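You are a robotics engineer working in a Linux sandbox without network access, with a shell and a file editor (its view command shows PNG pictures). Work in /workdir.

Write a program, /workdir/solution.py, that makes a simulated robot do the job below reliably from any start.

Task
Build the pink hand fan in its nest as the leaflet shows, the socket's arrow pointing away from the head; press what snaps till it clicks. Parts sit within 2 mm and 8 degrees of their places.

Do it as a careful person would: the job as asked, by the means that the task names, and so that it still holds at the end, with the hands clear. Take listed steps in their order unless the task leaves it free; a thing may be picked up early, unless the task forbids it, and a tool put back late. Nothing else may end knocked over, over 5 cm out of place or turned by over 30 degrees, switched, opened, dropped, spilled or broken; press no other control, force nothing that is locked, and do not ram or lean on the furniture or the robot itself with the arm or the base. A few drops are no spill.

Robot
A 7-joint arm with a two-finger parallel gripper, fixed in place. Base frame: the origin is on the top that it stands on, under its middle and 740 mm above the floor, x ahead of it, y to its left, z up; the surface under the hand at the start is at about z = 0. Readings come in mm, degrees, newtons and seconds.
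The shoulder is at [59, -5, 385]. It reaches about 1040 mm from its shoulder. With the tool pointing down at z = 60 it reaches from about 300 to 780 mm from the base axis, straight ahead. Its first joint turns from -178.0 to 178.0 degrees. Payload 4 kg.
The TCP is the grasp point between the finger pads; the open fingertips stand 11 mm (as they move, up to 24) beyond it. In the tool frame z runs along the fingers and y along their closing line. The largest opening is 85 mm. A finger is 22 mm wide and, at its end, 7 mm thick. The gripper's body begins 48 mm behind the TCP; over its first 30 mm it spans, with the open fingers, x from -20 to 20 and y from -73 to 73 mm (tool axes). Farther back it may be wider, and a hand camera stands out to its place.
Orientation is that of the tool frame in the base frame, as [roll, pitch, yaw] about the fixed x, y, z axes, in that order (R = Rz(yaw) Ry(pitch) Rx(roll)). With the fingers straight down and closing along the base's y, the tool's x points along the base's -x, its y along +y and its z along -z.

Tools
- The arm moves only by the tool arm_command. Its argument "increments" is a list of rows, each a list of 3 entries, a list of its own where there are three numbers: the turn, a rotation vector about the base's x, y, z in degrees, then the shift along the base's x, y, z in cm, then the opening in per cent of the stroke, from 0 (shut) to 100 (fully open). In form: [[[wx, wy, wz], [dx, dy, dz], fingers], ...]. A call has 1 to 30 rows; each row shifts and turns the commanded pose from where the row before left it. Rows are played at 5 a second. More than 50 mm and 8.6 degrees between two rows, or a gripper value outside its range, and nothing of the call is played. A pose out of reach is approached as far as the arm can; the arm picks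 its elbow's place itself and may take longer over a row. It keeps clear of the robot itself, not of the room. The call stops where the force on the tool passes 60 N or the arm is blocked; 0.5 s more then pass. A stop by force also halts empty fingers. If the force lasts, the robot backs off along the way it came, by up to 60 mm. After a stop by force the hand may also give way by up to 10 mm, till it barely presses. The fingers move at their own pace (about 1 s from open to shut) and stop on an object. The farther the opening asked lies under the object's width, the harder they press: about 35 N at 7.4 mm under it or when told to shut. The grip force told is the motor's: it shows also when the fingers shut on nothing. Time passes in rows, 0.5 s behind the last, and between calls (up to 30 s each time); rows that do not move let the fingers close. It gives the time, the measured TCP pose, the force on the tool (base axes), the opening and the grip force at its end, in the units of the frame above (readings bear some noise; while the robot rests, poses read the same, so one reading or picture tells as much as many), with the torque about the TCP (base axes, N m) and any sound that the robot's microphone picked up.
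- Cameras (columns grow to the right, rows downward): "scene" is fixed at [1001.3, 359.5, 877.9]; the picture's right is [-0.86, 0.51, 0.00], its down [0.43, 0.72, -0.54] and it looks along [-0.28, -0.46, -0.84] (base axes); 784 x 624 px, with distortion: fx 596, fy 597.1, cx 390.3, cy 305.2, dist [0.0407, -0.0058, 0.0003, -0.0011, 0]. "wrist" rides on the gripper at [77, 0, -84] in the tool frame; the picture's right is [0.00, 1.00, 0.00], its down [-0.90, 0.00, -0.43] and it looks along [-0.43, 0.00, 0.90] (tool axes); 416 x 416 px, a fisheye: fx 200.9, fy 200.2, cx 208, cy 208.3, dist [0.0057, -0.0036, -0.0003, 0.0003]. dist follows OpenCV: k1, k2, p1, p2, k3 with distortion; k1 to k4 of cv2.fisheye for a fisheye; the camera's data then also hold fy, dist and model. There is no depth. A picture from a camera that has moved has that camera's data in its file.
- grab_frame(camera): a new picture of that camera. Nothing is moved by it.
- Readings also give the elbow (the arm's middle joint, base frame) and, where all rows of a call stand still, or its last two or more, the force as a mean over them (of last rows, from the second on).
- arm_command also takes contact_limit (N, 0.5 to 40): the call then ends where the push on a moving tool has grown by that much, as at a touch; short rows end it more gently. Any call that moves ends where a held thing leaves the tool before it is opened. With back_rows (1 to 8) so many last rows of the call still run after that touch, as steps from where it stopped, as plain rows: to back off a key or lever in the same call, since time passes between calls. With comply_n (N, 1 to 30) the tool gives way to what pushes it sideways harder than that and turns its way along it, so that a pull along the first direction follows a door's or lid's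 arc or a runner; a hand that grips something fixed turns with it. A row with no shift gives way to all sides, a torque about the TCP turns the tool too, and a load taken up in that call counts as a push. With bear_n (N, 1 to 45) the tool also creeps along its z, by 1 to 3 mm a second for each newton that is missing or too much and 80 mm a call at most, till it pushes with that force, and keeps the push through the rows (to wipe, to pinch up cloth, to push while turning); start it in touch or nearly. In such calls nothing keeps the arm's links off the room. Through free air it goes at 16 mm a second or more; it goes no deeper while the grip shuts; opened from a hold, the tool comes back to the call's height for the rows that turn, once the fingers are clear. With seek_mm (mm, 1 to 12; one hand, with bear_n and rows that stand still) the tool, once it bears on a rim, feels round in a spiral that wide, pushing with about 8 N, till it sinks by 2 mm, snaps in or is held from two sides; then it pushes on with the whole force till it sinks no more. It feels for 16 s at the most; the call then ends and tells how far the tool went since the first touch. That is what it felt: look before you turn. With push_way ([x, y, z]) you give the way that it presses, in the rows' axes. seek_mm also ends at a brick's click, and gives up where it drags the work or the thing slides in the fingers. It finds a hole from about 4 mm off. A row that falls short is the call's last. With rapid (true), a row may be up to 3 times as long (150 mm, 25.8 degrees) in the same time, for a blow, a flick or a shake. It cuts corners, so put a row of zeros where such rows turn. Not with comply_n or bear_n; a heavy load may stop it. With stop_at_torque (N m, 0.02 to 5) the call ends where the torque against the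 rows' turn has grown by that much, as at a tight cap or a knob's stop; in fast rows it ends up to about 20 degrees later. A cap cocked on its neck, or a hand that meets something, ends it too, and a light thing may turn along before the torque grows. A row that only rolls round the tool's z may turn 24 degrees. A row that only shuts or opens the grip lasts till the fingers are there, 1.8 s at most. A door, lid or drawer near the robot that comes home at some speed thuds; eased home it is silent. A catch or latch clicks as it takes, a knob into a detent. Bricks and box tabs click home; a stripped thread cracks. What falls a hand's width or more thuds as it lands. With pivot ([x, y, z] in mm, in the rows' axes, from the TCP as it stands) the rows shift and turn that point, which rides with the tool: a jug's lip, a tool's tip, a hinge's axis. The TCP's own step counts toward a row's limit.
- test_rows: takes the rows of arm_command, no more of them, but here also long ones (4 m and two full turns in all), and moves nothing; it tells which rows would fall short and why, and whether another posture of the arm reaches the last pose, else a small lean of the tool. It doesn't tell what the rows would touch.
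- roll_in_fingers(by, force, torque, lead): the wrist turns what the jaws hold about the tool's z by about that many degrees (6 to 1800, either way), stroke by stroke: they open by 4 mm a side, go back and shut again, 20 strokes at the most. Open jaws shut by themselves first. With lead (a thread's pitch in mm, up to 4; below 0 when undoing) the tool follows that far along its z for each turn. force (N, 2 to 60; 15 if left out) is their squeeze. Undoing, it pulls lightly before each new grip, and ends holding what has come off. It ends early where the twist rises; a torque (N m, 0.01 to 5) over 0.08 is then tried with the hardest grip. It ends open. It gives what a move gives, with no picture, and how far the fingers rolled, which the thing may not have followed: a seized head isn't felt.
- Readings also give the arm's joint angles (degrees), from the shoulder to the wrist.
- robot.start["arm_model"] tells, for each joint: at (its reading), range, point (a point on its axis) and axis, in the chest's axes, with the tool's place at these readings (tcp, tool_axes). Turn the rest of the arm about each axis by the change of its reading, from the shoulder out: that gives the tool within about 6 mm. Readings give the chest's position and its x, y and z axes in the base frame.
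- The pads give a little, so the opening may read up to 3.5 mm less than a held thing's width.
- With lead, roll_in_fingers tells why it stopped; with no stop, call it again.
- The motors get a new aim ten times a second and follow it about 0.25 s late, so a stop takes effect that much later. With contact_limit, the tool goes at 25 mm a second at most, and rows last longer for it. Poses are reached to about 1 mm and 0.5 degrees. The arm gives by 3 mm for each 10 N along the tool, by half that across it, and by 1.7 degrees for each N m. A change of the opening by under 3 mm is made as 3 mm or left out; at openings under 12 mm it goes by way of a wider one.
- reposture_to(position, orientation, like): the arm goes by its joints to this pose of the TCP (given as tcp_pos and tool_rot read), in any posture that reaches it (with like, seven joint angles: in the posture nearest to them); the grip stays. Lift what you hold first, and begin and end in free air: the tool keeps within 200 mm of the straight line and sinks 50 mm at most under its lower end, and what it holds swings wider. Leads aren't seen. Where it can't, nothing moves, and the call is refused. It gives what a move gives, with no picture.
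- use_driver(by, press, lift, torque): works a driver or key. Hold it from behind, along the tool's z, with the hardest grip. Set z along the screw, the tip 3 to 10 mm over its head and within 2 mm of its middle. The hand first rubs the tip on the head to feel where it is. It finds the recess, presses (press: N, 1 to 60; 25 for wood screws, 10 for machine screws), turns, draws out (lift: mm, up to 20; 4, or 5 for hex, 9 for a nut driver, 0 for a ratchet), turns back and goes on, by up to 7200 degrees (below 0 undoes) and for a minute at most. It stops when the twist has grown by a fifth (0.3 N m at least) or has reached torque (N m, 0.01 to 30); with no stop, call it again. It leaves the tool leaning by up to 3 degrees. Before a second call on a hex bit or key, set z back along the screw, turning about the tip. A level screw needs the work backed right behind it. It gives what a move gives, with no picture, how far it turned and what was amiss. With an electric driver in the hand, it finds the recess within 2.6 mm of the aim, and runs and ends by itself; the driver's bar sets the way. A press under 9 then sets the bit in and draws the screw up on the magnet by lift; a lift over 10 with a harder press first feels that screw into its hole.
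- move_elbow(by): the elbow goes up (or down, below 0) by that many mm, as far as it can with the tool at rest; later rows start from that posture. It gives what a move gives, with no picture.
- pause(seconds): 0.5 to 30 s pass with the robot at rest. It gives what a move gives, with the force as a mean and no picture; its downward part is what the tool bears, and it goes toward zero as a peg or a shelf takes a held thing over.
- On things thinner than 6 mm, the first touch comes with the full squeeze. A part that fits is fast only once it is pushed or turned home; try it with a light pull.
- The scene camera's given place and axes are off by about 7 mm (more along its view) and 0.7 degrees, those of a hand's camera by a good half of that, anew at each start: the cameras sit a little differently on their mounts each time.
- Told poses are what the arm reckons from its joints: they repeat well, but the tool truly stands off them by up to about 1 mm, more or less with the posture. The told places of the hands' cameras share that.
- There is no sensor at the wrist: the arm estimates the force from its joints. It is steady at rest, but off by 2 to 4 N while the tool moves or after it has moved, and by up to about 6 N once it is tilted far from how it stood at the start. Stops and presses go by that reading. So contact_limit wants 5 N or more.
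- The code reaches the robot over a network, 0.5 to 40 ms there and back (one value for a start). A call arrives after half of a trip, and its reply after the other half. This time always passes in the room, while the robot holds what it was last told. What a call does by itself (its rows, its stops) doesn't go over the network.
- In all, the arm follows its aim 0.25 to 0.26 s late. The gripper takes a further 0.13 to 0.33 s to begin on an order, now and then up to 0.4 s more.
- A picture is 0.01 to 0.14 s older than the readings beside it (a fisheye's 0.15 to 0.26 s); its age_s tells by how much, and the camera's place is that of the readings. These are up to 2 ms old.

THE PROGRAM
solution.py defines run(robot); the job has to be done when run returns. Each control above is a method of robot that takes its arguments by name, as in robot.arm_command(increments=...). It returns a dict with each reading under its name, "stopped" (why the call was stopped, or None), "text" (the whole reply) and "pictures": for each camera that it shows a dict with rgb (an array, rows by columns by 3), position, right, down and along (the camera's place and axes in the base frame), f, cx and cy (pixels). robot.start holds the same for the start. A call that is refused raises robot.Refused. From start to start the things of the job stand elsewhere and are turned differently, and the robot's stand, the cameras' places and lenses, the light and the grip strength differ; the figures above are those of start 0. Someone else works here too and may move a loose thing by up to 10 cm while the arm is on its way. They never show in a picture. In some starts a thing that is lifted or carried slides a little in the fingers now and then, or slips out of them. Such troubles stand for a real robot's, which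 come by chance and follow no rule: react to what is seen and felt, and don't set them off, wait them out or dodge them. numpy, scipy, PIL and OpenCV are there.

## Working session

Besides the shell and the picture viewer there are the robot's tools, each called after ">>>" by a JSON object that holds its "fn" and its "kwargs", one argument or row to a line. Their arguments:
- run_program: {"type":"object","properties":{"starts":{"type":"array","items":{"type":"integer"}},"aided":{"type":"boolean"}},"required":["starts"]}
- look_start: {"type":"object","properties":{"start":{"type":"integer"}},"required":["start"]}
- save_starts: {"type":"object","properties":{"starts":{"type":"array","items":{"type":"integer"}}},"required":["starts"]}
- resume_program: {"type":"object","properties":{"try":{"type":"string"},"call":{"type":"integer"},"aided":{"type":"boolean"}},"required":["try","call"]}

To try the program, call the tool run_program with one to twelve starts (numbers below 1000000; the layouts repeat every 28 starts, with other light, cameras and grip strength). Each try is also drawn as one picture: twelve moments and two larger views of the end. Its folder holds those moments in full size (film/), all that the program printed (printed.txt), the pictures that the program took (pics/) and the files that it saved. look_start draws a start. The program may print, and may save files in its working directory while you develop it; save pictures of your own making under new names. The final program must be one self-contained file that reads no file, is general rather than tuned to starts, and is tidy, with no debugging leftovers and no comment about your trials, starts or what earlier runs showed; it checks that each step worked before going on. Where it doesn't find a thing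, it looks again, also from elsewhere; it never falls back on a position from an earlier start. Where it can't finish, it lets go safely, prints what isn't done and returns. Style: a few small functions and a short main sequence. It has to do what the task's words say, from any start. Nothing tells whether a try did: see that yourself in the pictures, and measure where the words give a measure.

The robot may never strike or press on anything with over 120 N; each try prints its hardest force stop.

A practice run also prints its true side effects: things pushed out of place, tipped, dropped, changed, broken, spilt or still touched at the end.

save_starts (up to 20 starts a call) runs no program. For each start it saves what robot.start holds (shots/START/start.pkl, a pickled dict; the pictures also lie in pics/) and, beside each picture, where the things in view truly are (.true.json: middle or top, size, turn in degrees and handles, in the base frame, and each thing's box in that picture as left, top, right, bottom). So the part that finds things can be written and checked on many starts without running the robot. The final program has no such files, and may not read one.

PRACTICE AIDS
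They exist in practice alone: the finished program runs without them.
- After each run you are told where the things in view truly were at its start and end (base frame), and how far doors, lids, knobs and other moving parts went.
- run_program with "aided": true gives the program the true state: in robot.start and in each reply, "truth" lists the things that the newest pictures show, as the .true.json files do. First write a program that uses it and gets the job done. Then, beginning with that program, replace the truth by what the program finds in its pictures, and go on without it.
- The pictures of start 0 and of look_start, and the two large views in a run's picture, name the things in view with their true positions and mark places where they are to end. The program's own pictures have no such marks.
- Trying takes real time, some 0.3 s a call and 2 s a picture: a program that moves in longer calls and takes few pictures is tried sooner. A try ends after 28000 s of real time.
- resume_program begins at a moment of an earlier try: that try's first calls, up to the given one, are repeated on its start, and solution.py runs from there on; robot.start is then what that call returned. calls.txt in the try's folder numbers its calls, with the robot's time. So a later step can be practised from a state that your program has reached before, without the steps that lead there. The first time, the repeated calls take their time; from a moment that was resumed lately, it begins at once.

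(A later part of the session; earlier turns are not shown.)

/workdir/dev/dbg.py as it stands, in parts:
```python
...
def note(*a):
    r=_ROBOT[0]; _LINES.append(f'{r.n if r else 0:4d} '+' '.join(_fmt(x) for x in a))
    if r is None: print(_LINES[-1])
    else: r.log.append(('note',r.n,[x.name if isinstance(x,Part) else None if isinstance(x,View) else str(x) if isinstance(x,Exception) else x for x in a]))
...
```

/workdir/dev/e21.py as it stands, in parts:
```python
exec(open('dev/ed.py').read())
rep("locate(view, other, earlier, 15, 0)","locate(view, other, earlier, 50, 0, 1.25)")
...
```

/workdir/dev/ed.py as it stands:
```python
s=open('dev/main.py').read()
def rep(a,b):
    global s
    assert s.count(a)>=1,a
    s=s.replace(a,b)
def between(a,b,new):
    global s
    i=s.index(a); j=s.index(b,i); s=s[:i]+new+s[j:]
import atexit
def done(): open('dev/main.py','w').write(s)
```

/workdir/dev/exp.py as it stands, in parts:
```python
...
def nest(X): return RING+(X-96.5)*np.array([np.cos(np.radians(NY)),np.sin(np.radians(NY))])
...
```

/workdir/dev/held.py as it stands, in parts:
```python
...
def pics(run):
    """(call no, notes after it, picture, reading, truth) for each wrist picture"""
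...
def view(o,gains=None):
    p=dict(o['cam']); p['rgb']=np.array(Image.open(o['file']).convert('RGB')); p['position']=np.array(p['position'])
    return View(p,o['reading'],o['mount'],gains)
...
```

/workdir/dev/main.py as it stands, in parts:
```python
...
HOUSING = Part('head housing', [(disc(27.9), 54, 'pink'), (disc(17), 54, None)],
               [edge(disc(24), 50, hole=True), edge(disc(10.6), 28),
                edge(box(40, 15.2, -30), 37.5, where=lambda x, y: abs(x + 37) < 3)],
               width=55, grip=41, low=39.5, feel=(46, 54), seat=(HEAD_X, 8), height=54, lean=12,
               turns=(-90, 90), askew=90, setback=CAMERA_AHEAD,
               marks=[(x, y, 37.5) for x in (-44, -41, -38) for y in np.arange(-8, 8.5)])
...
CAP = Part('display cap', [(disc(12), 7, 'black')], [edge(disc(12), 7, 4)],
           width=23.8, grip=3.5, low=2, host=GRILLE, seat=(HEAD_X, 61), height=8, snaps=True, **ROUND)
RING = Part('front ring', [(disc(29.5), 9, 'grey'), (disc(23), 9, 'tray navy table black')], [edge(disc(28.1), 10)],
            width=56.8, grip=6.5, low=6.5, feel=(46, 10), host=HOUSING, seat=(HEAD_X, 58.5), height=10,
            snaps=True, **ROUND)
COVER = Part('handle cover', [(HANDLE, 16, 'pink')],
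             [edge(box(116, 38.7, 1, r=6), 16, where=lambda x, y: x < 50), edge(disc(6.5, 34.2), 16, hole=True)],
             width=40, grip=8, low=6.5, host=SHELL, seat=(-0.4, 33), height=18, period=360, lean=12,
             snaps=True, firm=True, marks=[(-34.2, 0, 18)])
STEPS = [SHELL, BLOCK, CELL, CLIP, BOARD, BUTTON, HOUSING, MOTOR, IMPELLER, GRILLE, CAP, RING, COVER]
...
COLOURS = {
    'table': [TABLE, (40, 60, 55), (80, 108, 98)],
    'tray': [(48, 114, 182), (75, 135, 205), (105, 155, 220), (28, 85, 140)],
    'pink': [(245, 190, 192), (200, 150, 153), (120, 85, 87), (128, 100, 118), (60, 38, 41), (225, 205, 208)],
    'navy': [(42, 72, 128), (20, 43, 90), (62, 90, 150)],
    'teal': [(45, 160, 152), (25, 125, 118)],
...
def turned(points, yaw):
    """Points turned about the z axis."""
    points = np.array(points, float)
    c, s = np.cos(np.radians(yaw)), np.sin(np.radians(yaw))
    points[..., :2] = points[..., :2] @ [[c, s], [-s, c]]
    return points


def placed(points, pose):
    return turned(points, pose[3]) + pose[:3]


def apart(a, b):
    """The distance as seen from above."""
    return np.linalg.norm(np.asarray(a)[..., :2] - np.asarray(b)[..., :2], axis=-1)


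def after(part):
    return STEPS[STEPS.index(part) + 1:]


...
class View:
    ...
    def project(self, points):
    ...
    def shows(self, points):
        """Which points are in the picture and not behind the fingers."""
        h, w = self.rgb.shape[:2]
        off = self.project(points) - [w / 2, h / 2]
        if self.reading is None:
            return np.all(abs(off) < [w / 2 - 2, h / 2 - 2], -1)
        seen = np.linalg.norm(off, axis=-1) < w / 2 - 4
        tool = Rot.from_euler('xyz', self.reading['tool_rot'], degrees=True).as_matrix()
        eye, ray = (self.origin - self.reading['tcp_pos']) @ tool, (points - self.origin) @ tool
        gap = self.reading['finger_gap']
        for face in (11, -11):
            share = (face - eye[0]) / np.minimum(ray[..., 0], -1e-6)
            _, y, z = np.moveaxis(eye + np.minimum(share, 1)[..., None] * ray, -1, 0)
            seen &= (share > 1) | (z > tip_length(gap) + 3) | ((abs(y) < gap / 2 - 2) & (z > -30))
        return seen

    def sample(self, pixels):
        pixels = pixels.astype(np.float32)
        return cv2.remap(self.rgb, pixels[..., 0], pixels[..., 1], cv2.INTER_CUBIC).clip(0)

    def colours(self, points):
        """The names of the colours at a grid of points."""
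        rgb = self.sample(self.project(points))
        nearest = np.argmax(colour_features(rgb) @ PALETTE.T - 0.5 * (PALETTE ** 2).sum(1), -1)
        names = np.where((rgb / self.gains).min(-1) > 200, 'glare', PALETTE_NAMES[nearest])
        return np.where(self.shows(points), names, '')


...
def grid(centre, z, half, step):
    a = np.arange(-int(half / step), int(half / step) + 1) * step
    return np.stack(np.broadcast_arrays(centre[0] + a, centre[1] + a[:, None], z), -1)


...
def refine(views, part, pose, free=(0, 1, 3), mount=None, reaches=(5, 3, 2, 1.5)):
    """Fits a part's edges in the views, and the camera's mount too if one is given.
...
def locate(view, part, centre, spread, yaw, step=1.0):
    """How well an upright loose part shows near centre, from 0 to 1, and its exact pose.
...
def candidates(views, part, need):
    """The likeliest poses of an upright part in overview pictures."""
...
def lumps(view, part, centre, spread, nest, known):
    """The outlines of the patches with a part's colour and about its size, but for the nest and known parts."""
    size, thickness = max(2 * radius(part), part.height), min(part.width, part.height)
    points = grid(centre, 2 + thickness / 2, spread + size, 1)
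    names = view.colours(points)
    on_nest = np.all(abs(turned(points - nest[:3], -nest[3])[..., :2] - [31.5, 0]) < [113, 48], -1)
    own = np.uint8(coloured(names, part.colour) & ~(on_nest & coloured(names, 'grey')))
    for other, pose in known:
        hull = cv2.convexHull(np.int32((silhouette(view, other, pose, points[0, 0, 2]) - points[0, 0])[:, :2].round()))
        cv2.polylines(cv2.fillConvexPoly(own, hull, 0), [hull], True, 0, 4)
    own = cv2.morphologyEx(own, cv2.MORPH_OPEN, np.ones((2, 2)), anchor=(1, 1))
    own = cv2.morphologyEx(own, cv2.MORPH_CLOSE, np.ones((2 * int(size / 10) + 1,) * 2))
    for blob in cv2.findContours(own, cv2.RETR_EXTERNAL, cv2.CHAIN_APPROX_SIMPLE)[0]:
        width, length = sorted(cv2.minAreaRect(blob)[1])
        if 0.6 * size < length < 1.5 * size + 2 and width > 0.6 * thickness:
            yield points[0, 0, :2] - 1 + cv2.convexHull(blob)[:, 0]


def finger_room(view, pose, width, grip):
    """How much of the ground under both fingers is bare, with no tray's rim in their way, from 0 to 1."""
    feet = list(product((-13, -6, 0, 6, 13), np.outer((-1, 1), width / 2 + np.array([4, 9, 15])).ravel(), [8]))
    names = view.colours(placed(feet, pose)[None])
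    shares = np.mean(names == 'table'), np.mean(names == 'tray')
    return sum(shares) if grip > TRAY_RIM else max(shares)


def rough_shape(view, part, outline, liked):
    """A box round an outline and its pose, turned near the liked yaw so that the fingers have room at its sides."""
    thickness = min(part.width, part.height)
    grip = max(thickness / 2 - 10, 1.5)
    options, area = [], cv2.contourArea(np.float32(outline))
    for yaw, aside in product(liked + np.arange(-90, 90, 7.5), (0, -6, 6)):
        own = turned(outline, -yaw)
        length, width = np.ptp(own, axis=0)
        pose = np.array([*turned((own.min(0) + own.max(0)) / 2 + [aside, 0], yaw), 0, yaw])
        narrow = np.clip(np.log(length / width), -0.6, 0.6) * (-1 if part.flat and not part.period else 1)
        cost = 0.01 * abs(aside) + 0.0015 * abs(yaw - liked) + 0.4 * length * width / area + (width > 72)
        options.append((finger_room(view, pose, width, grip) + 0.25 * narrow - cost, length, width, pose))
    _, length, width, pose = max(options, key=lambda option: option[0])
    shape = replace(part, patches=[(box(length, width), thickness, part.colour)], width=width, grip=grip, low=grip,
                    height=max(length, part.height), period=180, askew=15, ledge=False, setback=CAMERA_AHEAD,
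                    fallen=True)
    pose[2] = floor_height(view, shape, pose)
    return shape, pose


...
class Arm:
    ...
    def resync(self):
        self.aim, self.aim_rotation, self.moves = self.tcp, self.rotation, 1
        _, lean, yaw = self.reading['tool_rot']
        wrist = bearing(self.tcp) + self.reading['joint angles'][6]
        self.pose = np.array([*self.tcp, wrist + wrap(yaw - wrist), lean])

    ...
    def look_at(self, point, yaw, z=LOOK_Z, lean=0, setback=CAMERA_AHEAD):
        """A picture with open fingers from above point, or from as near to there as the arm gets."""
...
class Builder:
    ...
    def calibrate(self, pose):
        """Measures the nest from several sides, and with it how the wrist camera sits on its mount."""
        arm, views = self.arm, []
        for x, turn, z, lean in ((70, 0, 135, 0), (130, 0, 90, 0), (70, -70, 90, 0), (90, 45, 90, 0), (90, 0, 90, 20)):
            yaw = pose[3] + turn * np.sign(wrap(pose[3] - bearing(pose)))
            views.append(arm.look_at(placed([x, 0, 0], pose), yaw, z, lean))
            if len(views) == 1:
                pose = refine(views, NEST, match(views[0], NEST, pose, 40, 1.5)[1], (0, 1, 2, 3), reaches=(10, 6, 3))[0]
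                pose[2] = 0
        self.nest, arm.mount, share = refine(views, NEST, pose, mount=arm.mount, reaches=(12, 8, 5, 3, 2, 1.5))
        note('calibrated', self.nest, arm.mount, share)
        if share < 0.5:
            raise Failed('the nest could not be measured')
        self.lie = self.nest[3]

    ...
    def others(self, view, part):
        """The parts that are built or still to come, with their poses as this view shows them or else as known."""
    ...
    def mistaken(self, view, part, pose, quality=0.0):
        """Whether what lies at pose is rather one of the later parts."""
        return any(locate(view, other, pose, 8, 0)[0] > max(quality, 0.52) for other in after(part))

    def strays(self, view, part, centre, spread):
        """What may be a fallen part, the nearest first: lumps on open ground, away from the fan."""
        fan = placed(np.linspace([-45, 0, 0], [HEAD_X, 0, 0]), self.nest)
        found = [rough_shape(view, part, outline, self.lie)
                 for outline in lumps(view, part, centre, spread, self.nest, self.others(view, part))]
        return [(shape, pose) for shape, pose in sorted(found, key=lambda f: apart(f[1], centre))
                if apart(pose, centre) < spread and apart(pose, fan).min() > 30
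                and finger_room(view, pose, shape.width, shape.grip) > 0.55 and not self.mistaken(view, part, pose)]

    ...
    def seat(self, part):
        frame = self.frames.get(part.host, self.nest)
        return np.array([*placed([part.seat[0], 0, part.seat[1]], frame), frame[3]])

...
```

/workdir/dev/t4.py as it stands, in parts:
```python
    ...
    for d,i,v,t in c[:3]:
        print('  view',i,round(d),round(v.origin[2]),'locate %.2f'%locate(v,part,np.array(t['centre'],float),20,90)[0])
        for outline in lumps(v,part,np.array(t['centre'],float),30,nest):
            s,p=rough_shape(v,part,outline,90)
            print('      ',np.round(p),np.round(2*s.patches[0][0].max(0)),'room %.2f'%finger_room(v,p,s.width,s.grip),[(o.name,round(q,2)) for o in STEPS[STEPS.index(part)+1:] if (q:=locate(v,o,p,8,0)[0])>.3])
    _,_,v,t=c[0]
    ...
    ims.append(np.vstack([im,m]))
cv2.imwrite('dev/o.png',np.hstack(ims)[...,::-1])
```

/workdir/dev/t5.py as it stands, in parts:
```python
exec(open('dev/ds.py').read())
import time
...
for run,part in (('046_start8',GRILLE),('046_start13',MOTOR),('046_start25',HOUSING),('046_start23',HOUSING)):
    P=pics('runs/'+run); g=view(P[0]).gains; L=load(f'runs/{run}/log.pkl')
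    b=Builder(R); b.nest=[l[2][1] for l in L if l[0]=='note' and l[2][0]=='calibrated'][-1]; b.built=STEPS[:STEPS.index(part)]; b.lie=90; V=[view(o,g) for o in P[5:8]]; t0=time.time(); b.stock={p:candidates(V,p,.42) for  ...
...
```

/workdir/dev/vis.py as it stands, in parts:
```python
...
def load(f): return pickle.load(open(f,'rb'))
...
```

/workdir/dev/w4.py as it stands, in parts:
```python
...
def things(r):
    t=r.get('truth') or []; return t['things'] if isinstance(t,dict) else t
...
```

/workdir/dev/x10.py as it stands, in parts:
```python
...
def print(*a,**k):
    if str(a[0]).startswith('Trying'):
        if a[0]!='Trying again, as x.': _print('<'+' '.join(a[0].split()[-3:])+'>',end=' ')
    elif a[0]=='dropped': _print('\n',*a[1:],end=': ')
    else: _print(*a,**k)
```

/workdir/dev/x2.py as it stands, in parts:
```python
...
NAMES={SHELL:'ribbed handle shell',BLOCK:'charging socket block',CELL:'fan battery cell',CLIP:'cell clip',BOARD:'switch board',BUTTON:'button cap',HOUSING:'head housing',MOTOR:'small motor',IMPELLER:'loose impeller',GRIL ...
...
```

>>> {"fn": "run_program", "kwargs": {
  "starts": [0,2,5,9,11,16,18,21],
  "aided": true
}}

```text
start 0: the program ran to its end; ended at 533 s after 266 calls; force stops 0; side effects: none; picture: runs/049_start0/film.png
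truly, at the start (base frame, mm): ribbed handle shell middle [688.0, -318.0, 11.0], turned 93.0 degrees; charging socket block middle [693.0, -428.0, 14.0], turned 93.0 degrees; fan battery cell middle [514.0, -111.0, 9.0], turned 78.0 degrees; switch board middle [618.0, -277.0, 10.0], turned 93.0 degrees; head housing middle [778.0, 170.0, 31.0], turned 94.0 degrees; small motor middle [787.0, 266.0, 19.0], turned 94.0 degrees; front grille middle [649.0, 149.0, 8.0], turned 94.0 degrees; cell clip middle [621.0, -347.0, 11.0], turned 93.0 degrees; button cap middle [624.0, -416.0, 10.0], turned 93.0 degrees; loose impeller middle [723.0, 248.0, 12.0], turned 94.0 degrees; display cap middle [714.0, 156.0, 8.0], turned 94.0 degrees; front ring middle [640.0, 239.0, 9.0], turned 94.0 degrees; handle cover middle [556.0, -349.0, 13.0], turned 93.0 degrees; hand fan leaflet middle [341.0, -136.0, 133.0], turned 89.0 degrees; handle parts tray middle [624.0, -346.0, 7.0], turned 93.0 degrees
truly, at the end (base frame, mm): ribbed handle shell middle [665.0, -113.0, 32.0], turned 90.0 degrees; charging socket block middle [693.0, -428.0, 14.0], turned 93.0 degrees; fan battery cell middle [665.0, -127.0, 36.0], turned 90.0 degrees; switch board middle [618.0, -277.0, 10.0], turned 93.0 degrees; head housing middle [665.0, -27.0, 35.0], turned 90.0 degrees; front grille middle [665.0, -17.0, 62.0], turned -90.0 degrees; cell clip middle [621.0, -347.0, 11.0], turned 93.0 degrees; button cap middle [624.0, -416.0, 10.0], turned 93.0 degrees; loose impeller middle [665.0, -17.0, 49.0], turned 92.0 degrees; display cap middle [665.0, -17.0, 65.0], turned 83.0 degrees; front ring middle [665.0, -17.0, 63.0], turned 90.0 degrees; handle cover middle [556.0, -349.0, 13.0],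 turned 93.0 degrees; head parts tray middle [711.0, 198.0, 7.0], turned 94.0 degrees; hand fan leaflet middle [341.0, -136.0, 133.0], turned 89.0 degrees; handle parts tray middle [624.0, -346.0, 7.0], turned 93.0 degrees

 battery cell ([-8.0, 147.0, 9.0], 16): U16 
 head housing ([169.0, -110.0, 25.0], 90): L90 L90 U0 
 motor ([316.0, -83.0, 19.0], 0): U0 
 impeller ([312.0, -56.0, 12.0], 0): U0 
 front grille ([193.0, 10.0, 14.0], 24): L24 U0 
 display cap ([257.0, -32.0, 8.0], 0): U0 
 front ring ([273.0, 22.0, 9.0], 0): U0 The fan is built.

start 2: the program ran to its end; ended at 806 s after 383 calls; force stops 0; side effects: none; picture: runs/049_start2/film.png
truly, at the start (base frame, mm): ribbed handle shell middle [700.0, -273.0, 11.0], turned 89.0 degrees; charging socket block middle [697.0, -383.0, 14.0], turned 89.0 degrees; fan battery cell middle [459.0, -76.0, 9.0], turned 76.0 degrees; switch board middle [633.0, -226.0, 10.0], turned 89.0 degrees; head housing middle [695.0, 241.0, 31.0], turned 102.0 degrees; small motor middle [691.0, 336.0, 19.0], turned 102.0 degrees; front grille middle [570.0, 202.0, 8.0], turned 102.0 degrees; cell clip middle [631.0, -296.0, 11.0], turned 89.0 degrees; button cap middle [630.0, -366.0, 10.0], turned 89.0 degrees; loose impeller middle [630.0, 311.0, 12.0], turned 102.0 degrees; display cap middle [634.0, 217.0, 8.0], turned 102.0 degrees; front ring middle [549.0, 290.0, 9.0], turned 102.0 degrees; handle cover middle [566.0, -294.0, 13.0], turned 89.0 degrees; hand fan leaflet middle [304.0, -78.0, 133.0], turned 85.0 degrees
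truly, at the end (base frame, mm): ribbed handle shell middle [615.0, -63.0, 32.0], turned 90.0 degrees; charging socket block middle [697.0, -383.0, 14.0], turned 89.0 degrees; fan battery cell middle [616.0, -77.0, 36.0], turned 90.0 degrees; switch board middle [633.0, -226.0, 10.0], turned 89.0 degrees; head housing middle [615.0, 24.0, 35.0], turned 90.0 degrees; front grille middle [615.0, 34.0, 62.0], turned -90.0 degrees; cell clip middle [631.0, -296.0, 11.0], turned 89.0 degrees; button cap middle [630.0, -366.0, 10.0], turned 89.0 degrees; loose impeller middle [615.0, 34.0, 49.0], turned 5.0 degrees; display cap middle [615.0, 34.0, 65.0], turned 101.0 degrees; front ring middle [615.0, 34.0, 63.0], turned -81.0 degrees; handle cover middle [566.0, -294.0, 13.0], turned 89.0 degrees; head parts tray middle [625.0, 260.0, 7.0], turned 102.0 degrees; hand fan leaflet middle [304.0, -78.0, 133.0], turned 85.0 degrees; handle parts tray middle [634.0, -296.0, 7.0], turned 89.0 degrees

 battery cell ([-8.0, 139.0, 9.0], 28): U28 
 head housing ([162.0, -86.0, 25.0], 90): <not be gripped.> L90 L90 L90 U0 
 motor ([181.0, 25.0, 8.0], 90): <in its place.> L90 L90 L90 U0 
 impeller ([279.0, -1.0, 18.0], 17): L17 U0 
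 front grille ([223.0, 36.0, 14.0], 15): U15 <not be gripped.> L16 U0 
 display cap ([193.0, -7.0, 4.0], 0): U0 
 front ring ([179.0, 23.0, 12.0], 14): L14 U0 The fan is built.

start 5: the program ran to its end; ended at 193 s after 96 calls; force stops 0; side effects: none; picture: runs/049_start5/film.png
truly, at the start (base frame, mm): ribbed handle shell middle [683.0, -316.0, 11.0], turned 89.0 degrees; charging socket block middle [682.0, -426.0, 14.0], turned 89.0 degrees; fan battery cell middle [505.0, -94.0, 9.0], turned 87.0 degrees; switch board middle [615.0, -271.0, 10.0], turned 89.0 degrees; head housing middle [672.0, 157.0, 31.0], turned 89.0 degrees; small motor middle [688.0, 252.0, 19.0], turned 89.0 degrees; front grille middle [541.0, 147.0, 8.0], turned 89.0 degrees; cell clip middle [614.0, -341.0, 11.0], turned 89.0 degrees; button cap middle [614.0, -411.0, 10.0], turned 89.0 degrees; loose impeller middle [623.0, 240.0, 12.0], turned 89.0 degrees; display cap middle [606.0, 148.0, 8.0], turned 89.0 degrees; front ring middle [540.0, 237.0, 9.0], turned 89.0 degrees; handle cover middle [549.0, -340.0, 13.0], turned 89.0 degrees; head parts tray middle [607.0, 191.0, 7.0], turned 89.0 degrees; boxed wrist strap middle [336.0, 297.0, 14.0], turned 89.0 degrees; boxed wrist strap middle [334.0, 246.0, 14.0], turned 90.0 degrees
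truly, at the end (base frame, mm): ribbed handle shell middle [665.0, -113.0, 32.0], turned 90.0 degrees; charging socket block middle [682.0, -426.0, 14.0], turned 89.0 degrees; fan battery cell middle [665.0, -126.0, 36.0], turned 90.0 degrees; switch board middle [615.0, -271.0, 10.0], turned 89.0 degrees; head housing middle [697.0, 63.0, 34.0], turned -12.0 degrees; small motor middle [688.0, 252.0, 19.0], turned 89.0 degrees; front grille middle [541.0, 147.0, 8.0], turned 89.0 degrees; cell clip middle [614.0, -341.0, 11.0], turned 89.0 degrees; button cap middle [614.0, -411.0, 10.0], turned 89.0 degrees; loose impeller middle [623.0, 240.0, 12.0], turned 89.0 degrees; display cap middle [606.0, 148.0, 8.0], turned 89.0 degrees; front ring middle [540.0, 237.0, 9.0], turned 89.0 degrees; handle cover middle [549.0, -340.0, 13.0], turned 89.0 degrees; head parts tray middle [607.0, 191.0, 7.0], turned 89.0 degrees; hand fan leaflet middle [366.0, -81.0, 133.0], turned 91.0 degrees; handle parts tray middle [617.0, -341.0, 7.0], turned 89.0 degrees

 battery cell ([12.0, 104.0, 11.0], 79): U79 
 head housing ([176.0, -32.0, 34.0], 23): Not done the head housing was not found

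start 9: the program ran to its end; ended at 1023 s after 450 calls; force stops 0; side effects: none; picture: runs/049_start9/film.png
truly, at the start (base frame, mm): ribbed handle shell middle [653.0, 274.0, 11.0], turned 136.0 degrees; charging socket block middle [732.0, 198.0, 14.0], turned 136.0 degrees; fan battery cell middle [334.0, 320.0, 9.0], turned 122.0 degrees; switch board middle [573.0, 256.0, 10.0], turned 136.0 degrees; head housing middle [405.0, 642.0, 31.0], turned 122.0 degrees; small motor middle [368.0, 730.0, 19.0], turned 122.0 degrees; front grille middle [302.0, 562.0, 8.0], turned 122.0 degrees; cell clip middle [624.0, 208.0, 11.0], turned 136.0 degrees; button cap middle [674.0, 160.0, 10.0], turned 136.0 degrees; loose impeller middle [319.0, 684.0, 12.0], turned 122.0 degrees; display cap middle [356.0, 598.0, 8.0], turned 122.0 degrees; front ring middle [251.0, 636.0, 9.0], turned 122.0 degrees; handle cover middle [579.0, 161.0, 13.0], turned 136.0 degrees; hand fan leaflet middle [213.0, 193.0, 133.0], turned 132.0 degrees; boxed wrist strap middle [-8.0, 410.0, 14.0], turned 135.0 degrees; boxed wrist strap middle [-43.0, 447.0, 14.0], turned 134.0 degrees
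truly, at the end (base frame, mm): ribbed handle shell middle [480.0, 390.0, 32.0], turned 135.0 degrees; charging socket block middle [732.0, 198.0, 14.0], turned 136.0 degrees; fan battery cell middle [490.0, 381.0, 36.0], turned 135.0 degrees; switch board middle [573.0, 256.0, 10.0], turned 136.0 degrees; head housing middle [418.0, 452.0, 35.0], turned 135.0 degrees; front grille middle [411.0, 459.0, 62.0], turned -56.0 degrees; cell clip middle [624.0, 208.0, 11.0], turned 136.0 degrees; button cap middle [674.0, 160.0, 10.0], turned 136.0 degrees; loose impeller middle [411.0, 459.0, 49.0], turned 132.0 degrees; display cap middle [234.0, 601.0, 8.0], turned 31.0 degrees; front ring middle [248.0, 645.0, 9.0], turned 118.0 degrees; handle cover middle [579.0, 161.0, 13.0], turned 136.0 degrees; head parts tray middle [327.0, 635.0, 7.0], turned 121.0 degrees; boxed wrist strap middle [-8.0, 410.0, 14.0], turned 135.0 degrees; boxed wrist strap middle [-43.0, 447.0, 14.0], turned 134.0 degrees; boxed wrist strap middle [-80.0, 484.0, 14.0], turned 133.0 degrees

 battery cell ([35.0, 128.0, 9.0], 130): U130 
 head housing ([125.0, -59.0, 33.0], 14): <not be gripped.> L4 U0 
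 motor ([238.0, -154.0, 12.0], 90): L90 L90 U0 <not be gripped.> 
 impeller ([205.0, -120.0, 12.0], 0): U0 
 front grille ([155.0, 4.0, 6.0], 171): L171 U180 <not be gripped.> L180 U0 
 display cap ([307.0, 25.0, 8.0], 0): <in its place.> L0 <not be gripped.> L0 <not be gripped.> L0 <not be gripped.> L0 <not be gripped.> L0 <not be gripped.> L0 <not be gripped.> L0 <not be gripped.> L0 <not be gripped.> L0 <not be gripped.> L0 <not be gripped.> L0 <not be gripped.> L0 <not be gripped.> L0 <not be gripped.> L0 <not be gripped.> L0 <not be gripped.> L0 <not be gripped.> L0 <not be gripped.> L0 <not be gripped.> L0 <not be gripped.> L0 <not be gripped.> L0 <not be gripped.> L0 <not be gripped.> Not done the display cap would not go home

start 11: the program ran to its end; ended at 801 s after 382 calls; force stops 0; side effects: none; picture: runs/049_start11/film.png
truly, at the start (base frame, mm): ribbed handle shell middle [718.0, -268.0, 11.0], turned 90.0 degrees; charging socket block middle [719.0, -378.0, 14.0], turned 90.0 degrees; fan battery cell middle [559.0, 22.0, 9.0], turned 114.0 degrees; switch board middle [650.0, -224.0, 10.0], turned 90.0 degrees; head housing middle [765.0, 208.0, 31.0], turned 112.0 degrees; small motor middle [743.0, 302.0, 19.0], turned 112.0 degrees; front grille middle [649.0, 148.0, 8.0], turned 112.0 degrees; cell clip middle [651.0, -294.0, 11.0], turned 90.0 degrees; button cap middle [651.0, -364.0, 10.0], turned 90.0 degrees; loose impeller middle [687.0, 265.0, 12.0], turned 112.0 degrees; display cap middle [708.0, 174.0, 8.0], turned 112.0 degrees; front ring middle [612.0, 230.0, 9.0], turned 112.0 degrees; handle cover middle [586.0, -294.0, 13.0], turned 90.0 degrees; handle parts tray middle [654.0, -294.0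, 7.0], turned 90.0 degrees; hand fan leaflet middle [407.0, 41.0, 133.0], turned 88.0 degrees
truly, at the end (base frame, mm): ribbed handle shell middle [715.0, -63.0, 32.0], turned 90.0 degrees; charging socket block middle [719.0, -378.0, 14.0], turned 90.0 degrees; fan battery cell middle [716.0, -76.0, 36.0], turned -90.0 degrees; switch board middle [650.0, -224.0, 10.0], turned 90.0 degrees; head housing middle [716.0, 24.0, 35.0], turned 90.0 degrees; front grille middle [715.0, 33.0, 62.0], turned 119.0 degrees; cell clip middle [651.0, -294.0, 11.0], turned 90.0 degrees; button cap middle [651.0, -364.0, 10.0], turned 90.0 degrees; loose impeller middle [715.0, 34.0, 49.0], turned -168.0 degrees; display cap middle [715.0, 33.0, 65.0], turned 128.0 degrees; front ring middle [716.0, 34.0, 63.0], turned 117.0 degrees; handle cover middle [586.0, -294.0, 13.0], turned 90.0 degrees; head parts tray middle [693.0, 213.0, 7.0], turned 112.0 degrees; hand fan leaflet middle [407.0, 41.0, 133.0], turned 88.0 degrees; handle parts tray middle [654.0, -294.0, 7.0], turned 90.0 degrees
<above its seat.> 
 battery cell ([-24.0, 74.0, 9.0], 176): <in its place.> L176 U169 
 head housing ([238.0, -104.0, 34.0], 68): L68 L90 L90 <not be gripped.> L90 U0 
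 motor ([295.0, -64.0, 12.0], 90): L90 <not be gripped.> L90 L90 U0 
 impeller ([211.0, 33.0, 12.0], 180): <in its place.> L180 L180 L78 U0 
 front grille ([197.0, 60.0, 8.0], 0): U0 
 display cap ([193.0, 8.0, 8.0], 0): U0 
 front ring ([234.0, 64.0, 9.0], 0): U0 The fan is built.

start 16: the program ran to its end; ended at 762 s after 381 calls; force stops 0; side effects: none; picture: runs/049_start16/film.png
truly, at the start (base frame, mm): ribbed handle shell middle [680.0, -223.0, 11.0], turned 90.0 degrees; charging socket block middle [680.0, -333.0, 14.0], turned 90.0 degrees; fan battery cell middle [585.0, 76.0, 9.0], turned 94.0 degrees; switch board middle [612.0, -178.0, 10.0], turned 90.0 degrees; head housing middle [775.0, 234.0, 31.0], turned 94.0 degrees; small motor middle [784.0, 329.0, 19.0], turned 94.0 degrees; front grille middle [646.0, 213.0, 8.0], turned 94.0 degrees; cell clip middle [612.0, -248.0, 11.0], turned 90.0 degrees; button cap middle [612.0, -318.0, 10.0], turned 90.0 degrees; loose impeller middle [720.0, 312.0, 12.0], turned 94.0 degrees; display cap middle [711.0, 219.0, 8.0], turned 94.0 degrees; front ring middle [637.0, 303.0, 9.0], turned 94.0 degrees; handle cover middle [547.0, -248.0, 13.0], turned 90.0 degrees; hand fan leaflet middle [371.0, 60.0, 133.0], turned 93.0 degrees; boxed wrist strap middle [334.0, 346.0, 14.0], turned 90.0 degrees; head parts tray middle [708.0, 262.0, 7.0], turned 94.0 degrees
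truly, at the end (base frame, mm): ribbed handle shell middle [665.0, -13.0, 32.0], turned 90.0 degrees; charging socket block middle [680.0, -333.0, 14.0], turned 90.0 degrees; fan battery cell middle [666.0, -27.0, 36.0], turned 90.0 degrees; switch board middle [612.0, -178.0, 10.0], turned 90.0 degrees; head housing middle [665.0, 74.0, 35.0], turned 90.0 degrees; front grille middle [666.0, 83.0, 62.0], turned -89.0 degrees; cell clip middle [612.0, -248.0, 11.0], turned 90.0 degrees; button cap middle [612.0, -318.0, 10.0], turned 90.0 degrees; loose impeller middle [665.0, 83.0, 49.0], turned 92.0 degrees; display cap middle [666.0, 83.0, 65.0], turned 136.0 degrees; front ring middle [665.0, 83.0, 63.0], turned 93.0 degrees; handle cover middle [547.0, -248.0, 13.0], turned 90.0 degrees; head parts tray middle [715.0, 264.0, 7.0], turned 94.0 degrees; hand fan leaflet middle [371.0, 60.0, 133.0], turned 93.0 degrees; handle parts tray middle [615.0, -248.0, 7.0], turned 90.0 degrees

 battery cell ([61.0, 60.0, 9.0], 20): U20 
 head housing ([259.0, -110.0, 31.0], 0): U0 <not be gripped.> 
 motor ([59.0, -70.0, 8.0], 90): L90 L90 L90 U0 
 impeller ([294.0, -59.0, 12.0], 0): U0 U0 
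 front grille ([156.0, -12.0, 13.0], 176): <in its place.> L176 <on its way.> L155 U156 <not be gripped.> L180 U0 
 display cap ([129.0, -69.0, 4.0], 180): U180 <not be gripped.> L180 U180 <not be gripped.> L180 U0 
 front ring ([282.0, 18.0, 9.0], 0): U0 The fan is built.

start 18: the program ran to its end; ended at 266 s after 122 calls; force stops 0; side effects: none; picture: runs/049_start18/film.png
truly, at the start (base frame, mm): ribbed handle shell middle [699.0, -370.0, 11.0], turned 92.0 degrees; charging socket block middle [703.0, -480.0, 14.0], turned 92.0 degrees; fan battery cell middle [568.0, -101.0, 9.0], turned 102.0 degrees; switch board middle [630.0, -327.0, 10.0], turned 92.0 degrees; head housing middle [703.0, 95.0, 31.0], turned 60.0 degrees; small motor middle [763.0, 170.0, 19.0], turned 60.0 degrees; front grille middle [584.0, 149.0, 8.0], turned 60.0 degrees; cell clip middle [632.0, -397.0, 11.0], turned 92.0 degrees; button cap middle [634.0, -467.0, 10.0], turned 92.0 degrees; loose impeller middle [700.0, 191.0, 12.0], turned 60.0 degrees; display cap middle [642.0, 118.0, 8.0], turned 60.0 degrees; front ring middle [626.0, 228.0, 9.0], turned 60.0 degrees; handle cover middle [567.0, -399.0, 13.0], turned 92.0 degrees; hand fan leaflet middle [363.0, -93.0, 133.0], turned 95.0 degrees; handle parts tray middle [635.0, -397.0, 7.0], turned 92.0 degrees; head parts tray middle [663.0, 156.0, 7.0], turned 60.0 degrees
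truly, at the end (base frame, mm): ribbed handle shell middle [666.0, -163.0, 32.0], turned 90.0 degrees; charging socket block middle [703.0, -480.0, 14.0], turned 92.0 degrees; fan battery cell middle [666.0, -177.0, 36.0], turned -90.0 degrees; switch board middle [630.0, -327.0, 10.0], turned 92.0 degrees; head housing middle [631.0, -11.0, 34.0], turned 47.0 degrees; small motor middle [763.0, 170.0, 19.0], turned 60.0 degrees; front grille middle [584.0, 149.0, 8.0], turned 60.0 degrees; cell clip middle [632.0, -397.0, 11.0], turned 92.0 degrees; button cap middle [634.0, -467.0, 10.0], turned 92.0 degrees; loose impeller middle [700.0, 191.0, 12.0], turned 60.0 degrees; display cap middle [642.0, 118.0, 8.0], turned 60.0 degrees; front ring middle [626.0, 228.0, 9.0], turned 60.0 degrees; handle cover middle [567.0, -399.0, 13.0], turned 92.0 degrees; hand fan leaflet middle [363.0, -92.0, 133.0], turned 95.0 degrees; head parts tray middle [663.0, 156.0, 7.0], turned 60.0 degrees; handle parts tray middle [635.0, -397.0, 7.0], turned 92.0 degrees

 battery cell ([12.0, 81.0, 9.0], 147): <in its place.> L147 U146 
 head housing ([152.0, 33.0, 34.0], 99): <not be gripped.> Not done the head housing was not found

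start 21: the program ran to its end; ended at 760 s after 373 calls; force stops 0; side effects: none; picture: runs/049_start21/film.png
truly, at the start (base frame, mm): ribbed handle shell middle [683.0, -271.0, 11.0], turned 91.0 degrees; charging socket block middle [685.0, -381.0, 14.0], turned 91.0 degrees; fan battery cell middle [560.0, -12.0, 9.0], turned 72.0 degrees; switch board middle [614.0, -228.0, 10.0], turned 91.0 degrees; head housing middle [676.0, 192.0, 31.0], turned 99.0 degrees; small motor middle [676.0, 288.0, 19.0], turned 99.0 degrees; front grille middle [550.0, 160.0, 8.0], turned 99.0 degrees; cell clip middle [616.0, -298.0, 11.0], turned 91.0 degrees; button cap middle [617.0, -368.0, 10.0], turned 91.0 degrees; loose impeller middle [614.0, 265.0, 12.0], turned 99.0 degrees; display cap middle [613.0, 172.0, 8.0], turned 99.0 degrees; front ring middle [533.0, 249.0, 9.0], turned 99.0 degrees; handle cover middle [551.0, -299.0, 13.0], turned 91.0 degrees; hand fan leaflet middle [368.0, -164.0, 133.0], turned 85.0 degrees; handle parts tray middle [619.0, -297.0, 7.0], turned 91.0 degrees
truly, at the end (base frame, mm): ribbed handle shell middle [665.0, -63.0, 32.0], turned 90.0 degrees; charging socket block middle [685.0, -381.0, 14.0], turned 91.0 degrees; fan battery cell middle [665.0, -77.0, 36.0], turned 90.0 degrees; switch board middle [614.0, -228.0, 10.0], turned 91.0 degrees; head housing middle [665.0, 24.0, 35.0], turned 90.0 degrees; front grille middle [666.0, 35.0, 62.0], turned 91.0 degrees; cell clip middle [616.0, -298.0, 11.0], turned 91.0 degrees; button cap middle [617.0, -368.0, 10.0], turned 91.0 degrees; loose impeller middle [665.0, 34.0, 49.0], turned 97.0 degrees; display cap middle [666.0, 35.0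, 65.0], turned -132.0 degrees; front ring middle [665.0, 34.0, 63.0], turned -96.0 degrees; handle cover middle [551.0, -299.0, 13.0], turned 91.0 degrees; head parts tray middle [607.0, 215.0, 7.0], turned 99.0 degrees; hand fan leaflet middle [368.0, -164.0, 133.0], turned 85.0 degrees; handle parts tray middle [619.0, -297.0, 7.0], turned 91.0 degrees

 battery cell ([21.0, 83.0, 9.0], 169): U169 
 head housing ([148.0, -54.0, 27.0], 90): L90 L90 L90 L90 U0 
 motor ([264.0, 14.0, 12.0], 90): L90 L90 U0 
 impeller ([311.0, 51.0, 12.0], 0): U0 
 front grille ([208.0, 94.0, 8.0], 0): U0 
 display cap ([148.0, 22.0, 9.0], 147): <in its place.> L147 L180 U0 <not be gripped.> 
 front ring ([143.0, 14.0, 28.0], 56): <in its place.> L56 U0 The fan is built.
```

```bash
cd /workdir; cat > dev/t6.py <<'E'
exec(open('dev/ds.py').read())
class R: start={'finger_gap':85,'tcp_pos':[500,0,300],'tool_rot':[180,0,0],'joint angles':[0]*7}
ims=[]; _n=note
for run,part in eval(sys.argv[1]):
    P=pics('runs/'+run); g=view(P[0]).gains; L=load(f'runs/{run}/log.pkl')
    b=Builder(R); b.nest=[l[2][1] for l in L if l[0]=='note' and l[2][0]=='calibrated'][-1]; b.built=STEPS[:STEPS.index(part)]; b.lie=b.nest[3]
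    V=[view(o,g) for o in P[5:8]]; b.stock={p:candidates(V,p,.42) for p in after(part)}
    T=[things(o).get(NAMES[part]) for o in P]; last=[t for t in T if t][-1]
    c=[(apart(view(o,g).origin,t['centre']),i,view(o,g),t) for i,(o,t) in enumerate(zip(P,T)) if t and apart(t['centre'],last['centre'])<2]
    c.sort(key=lambda c:c[0]); print(run,last)
    for d,i,v,t in c[:3]:
        print('  view',i,round(d),round(v.origin[2]),'locate %.2f'%locate(v,part,np.array(t['centre'],float),20,90)[0])
        for outline in lumps(v,part,np.array(t['centre'],float),30,b.nest,b.others(v,part)):
            s,p=rough_shape(v,part,outline,b.lie)
            print('      ',np.round(p),np.round(2*s.patches[0][0].max(0)),'room %.2f'%finger_room(v,p,s.width,s.grip),b.mistaken(v,part,p))
    _,_,v,t=c[0]
    pts=grid(t['centre'],t['centre'][2],75,0.5); im=v.sample(v.project(pts)).clip(0,255).astype(np.uint8)[::-1]
    names=v.colours(pts)[::-1]; m=np.zeros_like(im)
    for k,s in COLOURS.items(): m[names==k]=s[0]
    m[names=='glare']=255
    ims.append(np.vstack([im,m]))
cv2.imwrite('dev/o.png',np.hstack(ims)[...,::-1])
E
python3 dev/t6.py "[('049_start5',HOUSING),('049_start18',HOUSING),('049_start9',CAP)]"; grep -A14 'fit display cap' runs/049_start9/log.txt | sed -n 1,30p | cut -c1-150; tail -12 runs/049_start18/log.txt | cut -c1-150
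```

```text
049_start5 {'name': 'head housing', 'centre': [697.0, 63.0, 34.0], 'size': [75.0, 55.0, 54.0], 'yaw': -12.0, 'tilt': 23, 'foot_top_z': [-4.0, 73.0]}
  view 19 6 185 locate 0.18
  view 26 20 185 locate 0.23
       [699.  62.   0. 127.] [86. 71.] room 0.63 False
  view 15 44 185 locate 0.26
049_start18 {'name': 'head housing', 'centre': [631.0, -11.0, 34.0], 'size': [75.0, 55.0, 54.0], 'yaw': 47.0, 'tilt': 99, 'foot_top_z': [-4.0, 71.0]}
  view 29 26 179 locate 0.17
  view 18 140 230 locate 0.00
  view 20 141 230 locate 0.00
049_start9 {'name': 'display cap', 'centre': [234.0, 601.0, 8.0], 'size': [24.0, 23.0, 8.0], 'yaw': 31.0, 'tilt': 0, 'foot_top_z': [4.0, 12.0]}
  view 79 2 178 locate 0.53
       [235. 601.   4.  75.] [24. 22.] room 0.87 False
  view 76 2 176 locate 0.48
       [234. 601.   4.  75.] [24. 22.] room 0.83 False
  view 80 2 177 locate 0.51
       [234. 601.   4.  60.] [23. 22.] room 0.90 False
 280 fit display cap 0.59 [355.5 598.3 4.00 135.1]
 283 grasp display cap [0.01 0.55 0.04] 24.00 [-0.80 -0.50 3.00]
 290 pressed display cap -3.22
 291 odd take out display cap -3.22
 297 candidate display cap 0.42 [244.1 588.8 4.00 0.00]
 299 fit display cap 0.46 [244.0 589.1 4.00 135.1]
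 299 odd strays display cap [244.5 594.8 4.00 82.62 22.85 21.60]
 299 case display cap False 0 [244.5 594.8 4.00 82.62] [244.0 589.0 8.00]
 301 free place [59.62 110.2 0.00] 61.17 48.27
 305 grasp display cap [-0.40 -0.86 7.51] 0.00 [0.20 -0.30 0.40]
 305 odd grasp display cap [-0.40 -0.86 7.51] 0.00
 308 fit display cap 0.53 [244.2 588.9 4.00 315.1]
 308 odd strays display cap [244.8 594.7 4.00 262.6 22.97 21.73] [244.2 588.9 4.00 315.1 24.00 24.00]
 308 case display cap False 0 [244.8 594.7 4.00 262.6] [244.0 589.0 8.00]
 311 grasp display cap [0.37 -0.20 7.21] 0.00 [1.40 0.00 -0.40]
 311 odd grasp display cap [0.37 -0.20 7.21] 0.00
 314 fit display cap 0.49 [244.5 589.0 4.00 315.1]
 314 odd strays display cap [245.2 594.6 4.00 262.6 22.72 21.73] [244.5 589.0 4.00 315.1 24.00 24.00]
 314 case display cap False 0 [245.2 594.6 4.00 262.6] [244.0 589.0 8.00]
 317 grasp display cap [-0.07 -0.44 7.31] 0.00 [-0.50 2.10 0.80]
 317 odd grasp display cap [-0.07 -0.44 7.31] 0.00
 320 fit display cap 0.49 [244.1 589.2 4.00 315.1]
 320 odd strays display cap [244.3 589.4 4.00 247.6 22.30 21.92] [244.1 589.2 4.00 315.1 24.00 24.00]
 320 case display cap False 0 [244.3 589.4 4.00 247.6] [244.0 589.0 8.00]
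 324 grasp display cap [-1.36 0.73 8.11] 0.00 [-2.10 1.50 4.10]
 324 odd grasp display cap [-1.36 0.73 8.11] 0.00
 328 fit display cap 0.52 [245.6 588.8 4.00 315.1]
 328 odd strays display cap [245.8 589.4 4.00 270.1 22.01 21.01] [245.6 588.8 4.00 315.1 24.00 24.00]
 328 case display cap False 0 [245.8 589.4 4.00 270.1] [245.0 589.0 8.00]
 331 grasp display cap [-0.86 -0.57 7.30] 0.00 [0.60 1.20 0.00]
  82 fit head housing 0.89 [707.0 103.4 4.00 60.10]
  85 grasp head housing [0.18 -0.26 0.63] 56.00 [0.60 0.00 -0.10]
  92 pressed head housing -21.89
  93 odd take out head housing -21.89
  95 free place [54.14 105.9 0.00] 58.00 45.60
  98 grasp head housing [0.52 0.11 1.12] 0.00 [0.50 0.50 0.00]
  98 odd grasp head housing [0.52 0.11 1.12] 0.00
 107 fit head housing 0.00 [455.3 -267.5 0.00 0.00]
 107 odd strays head housing
 121 fit head housing 0.00 [622.7 -7.30 0.00 0.00]
 121 odd strays head housing
cpu 44
```

View /workdir/dev/o.png

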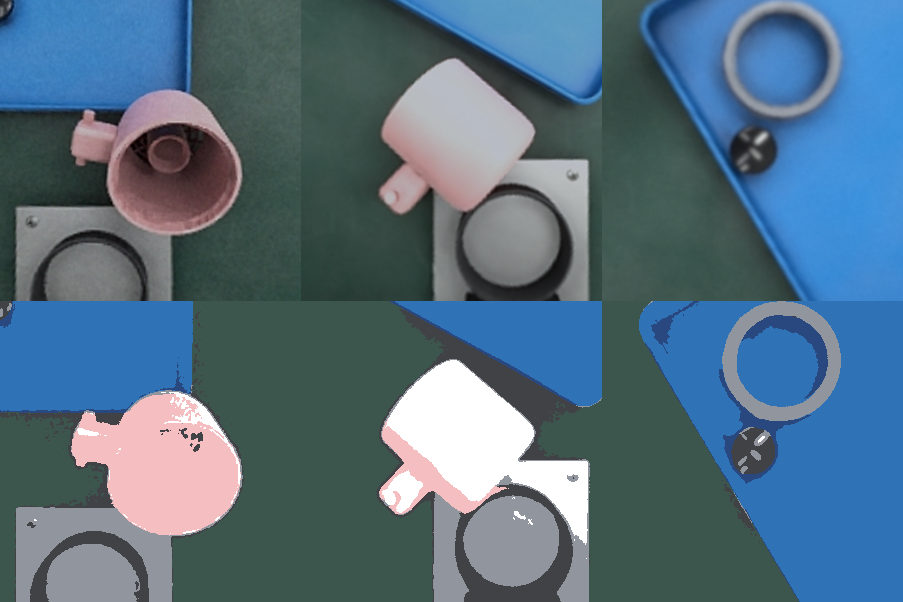

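```bash
cd /workdir; cat > dev/e22.py <<'E'
exec(open('dev/ed.py').read())
rep("""        if 0.6 * size < length < 1.5 * size + 2 and width > 0.6 * thickness:""","""        if 0.6 * size < length < 1.5 * size + (20 if part is HOUSING else 2) and width > 0.6 * thickness:""")
rep("def rough_shape(view, part, outline, liked):","def rough_shape(view, part, outline, liked, liking):")
rep("0.0015 * abs(yaw - liked)","liking * abs(yaw - liked)")
rep("""        found = [rough_shape(view, part, outline, self.lie)
""","""        found = [rough_shape(view, part, outline, self.lie, 0.0015 * min(self.upsets, 3))
""")
done()
E
python3 dev/e22.py; sed -i 's/rough_shape(v,part,outline,b.lie)/rough_shape(v,part,outline,b.lie,.0015)/' dev/t6.py; python3 dev/t6.py "[('049_start5',HOUSING),('049_start18',HOUSING),('046_start25',HOUSING)]"
cat > dev/x11.py <<'E'
_withdraw=Builder.withdraw
def withdraw(b):
    if len(b.built)==13:
        out=[]
        for turn in (0,):
            v=b.arm.look_at(placed([60,0,0],b.nest),b.nest[3],105)
            r={}
            for p in (COVER,RING,CAP):
                s=np.array([*placed([p.seat[0],0,p.seat[1]],b.nest),b.nest[3]])
                q,_,sh=refine([v],p,s,(0,1,3) if p.period else (0,1),reaches=(3,2,1.5)); r[p]=q; out+=[turned(q-s,-s[3]),sh]
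        note('final',*out)
    _withdraw(b)
Builder.withdraw=withdraw
E
cat dev/main.py dev/dbg.py dev/x11.py > solution.py
```

```text
049_start5 {'name': 'head housing', 'centre': [697.0, 63.0, 34.0], 'size': [75.0, 55.0, 54.0], 'yaw': -12.0, 'tilt': 23, 'foot_top_z': [-4.0, 73.0]}
  view 19 6 185 locate 0.18
       [698.  63.   0. 127.] [85. 71.] room 0.57 False
  view 26 20 185 locate 0.23
       [699.  62.   0. 127.] [86. 71.] room 0.63 False
  view 15 44 185 locate 0.26
       [705.  58.   0.   7.] [90. 69.] room 0.57 False
049_start18 {'name': 'head housing', 'centre': [631.0, -11.0, 34.0], 'size': [75.0, 55.0, 54.0], 'yaw': 47.0, 'tilt': 99, 'foot_top_z': [-4.0, 71.0]}
  view 29 26 179 locate 0.17
       [641.  -2.   0. 105.] [ 78. 107.] room 0.97 False
  view 18 140 230 locate 0.00
  view 20 141 230 locate 0.00
046_start25 {'name': 'head housing', 'centre': [536.0, 77.0, 29.0], 'size': [75.0, 55.0, 54.0], 'yaw': 32.0, 'tilt': 88, 'foot_top_z': [-11.0, 69.0]}
  view 24 12 182 locate 0.23
       [537.  81.   4.  15.] [79. 72.] room 0.67 False
  view 25 79 234 locate 0.29
       [542.  76.   4.  30.] [74. 71.] room 0.40 False
  view 18 83 232 locate 0.31
       [545.  79.   4.  45.] [76. 68.] room 0.33 False
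```

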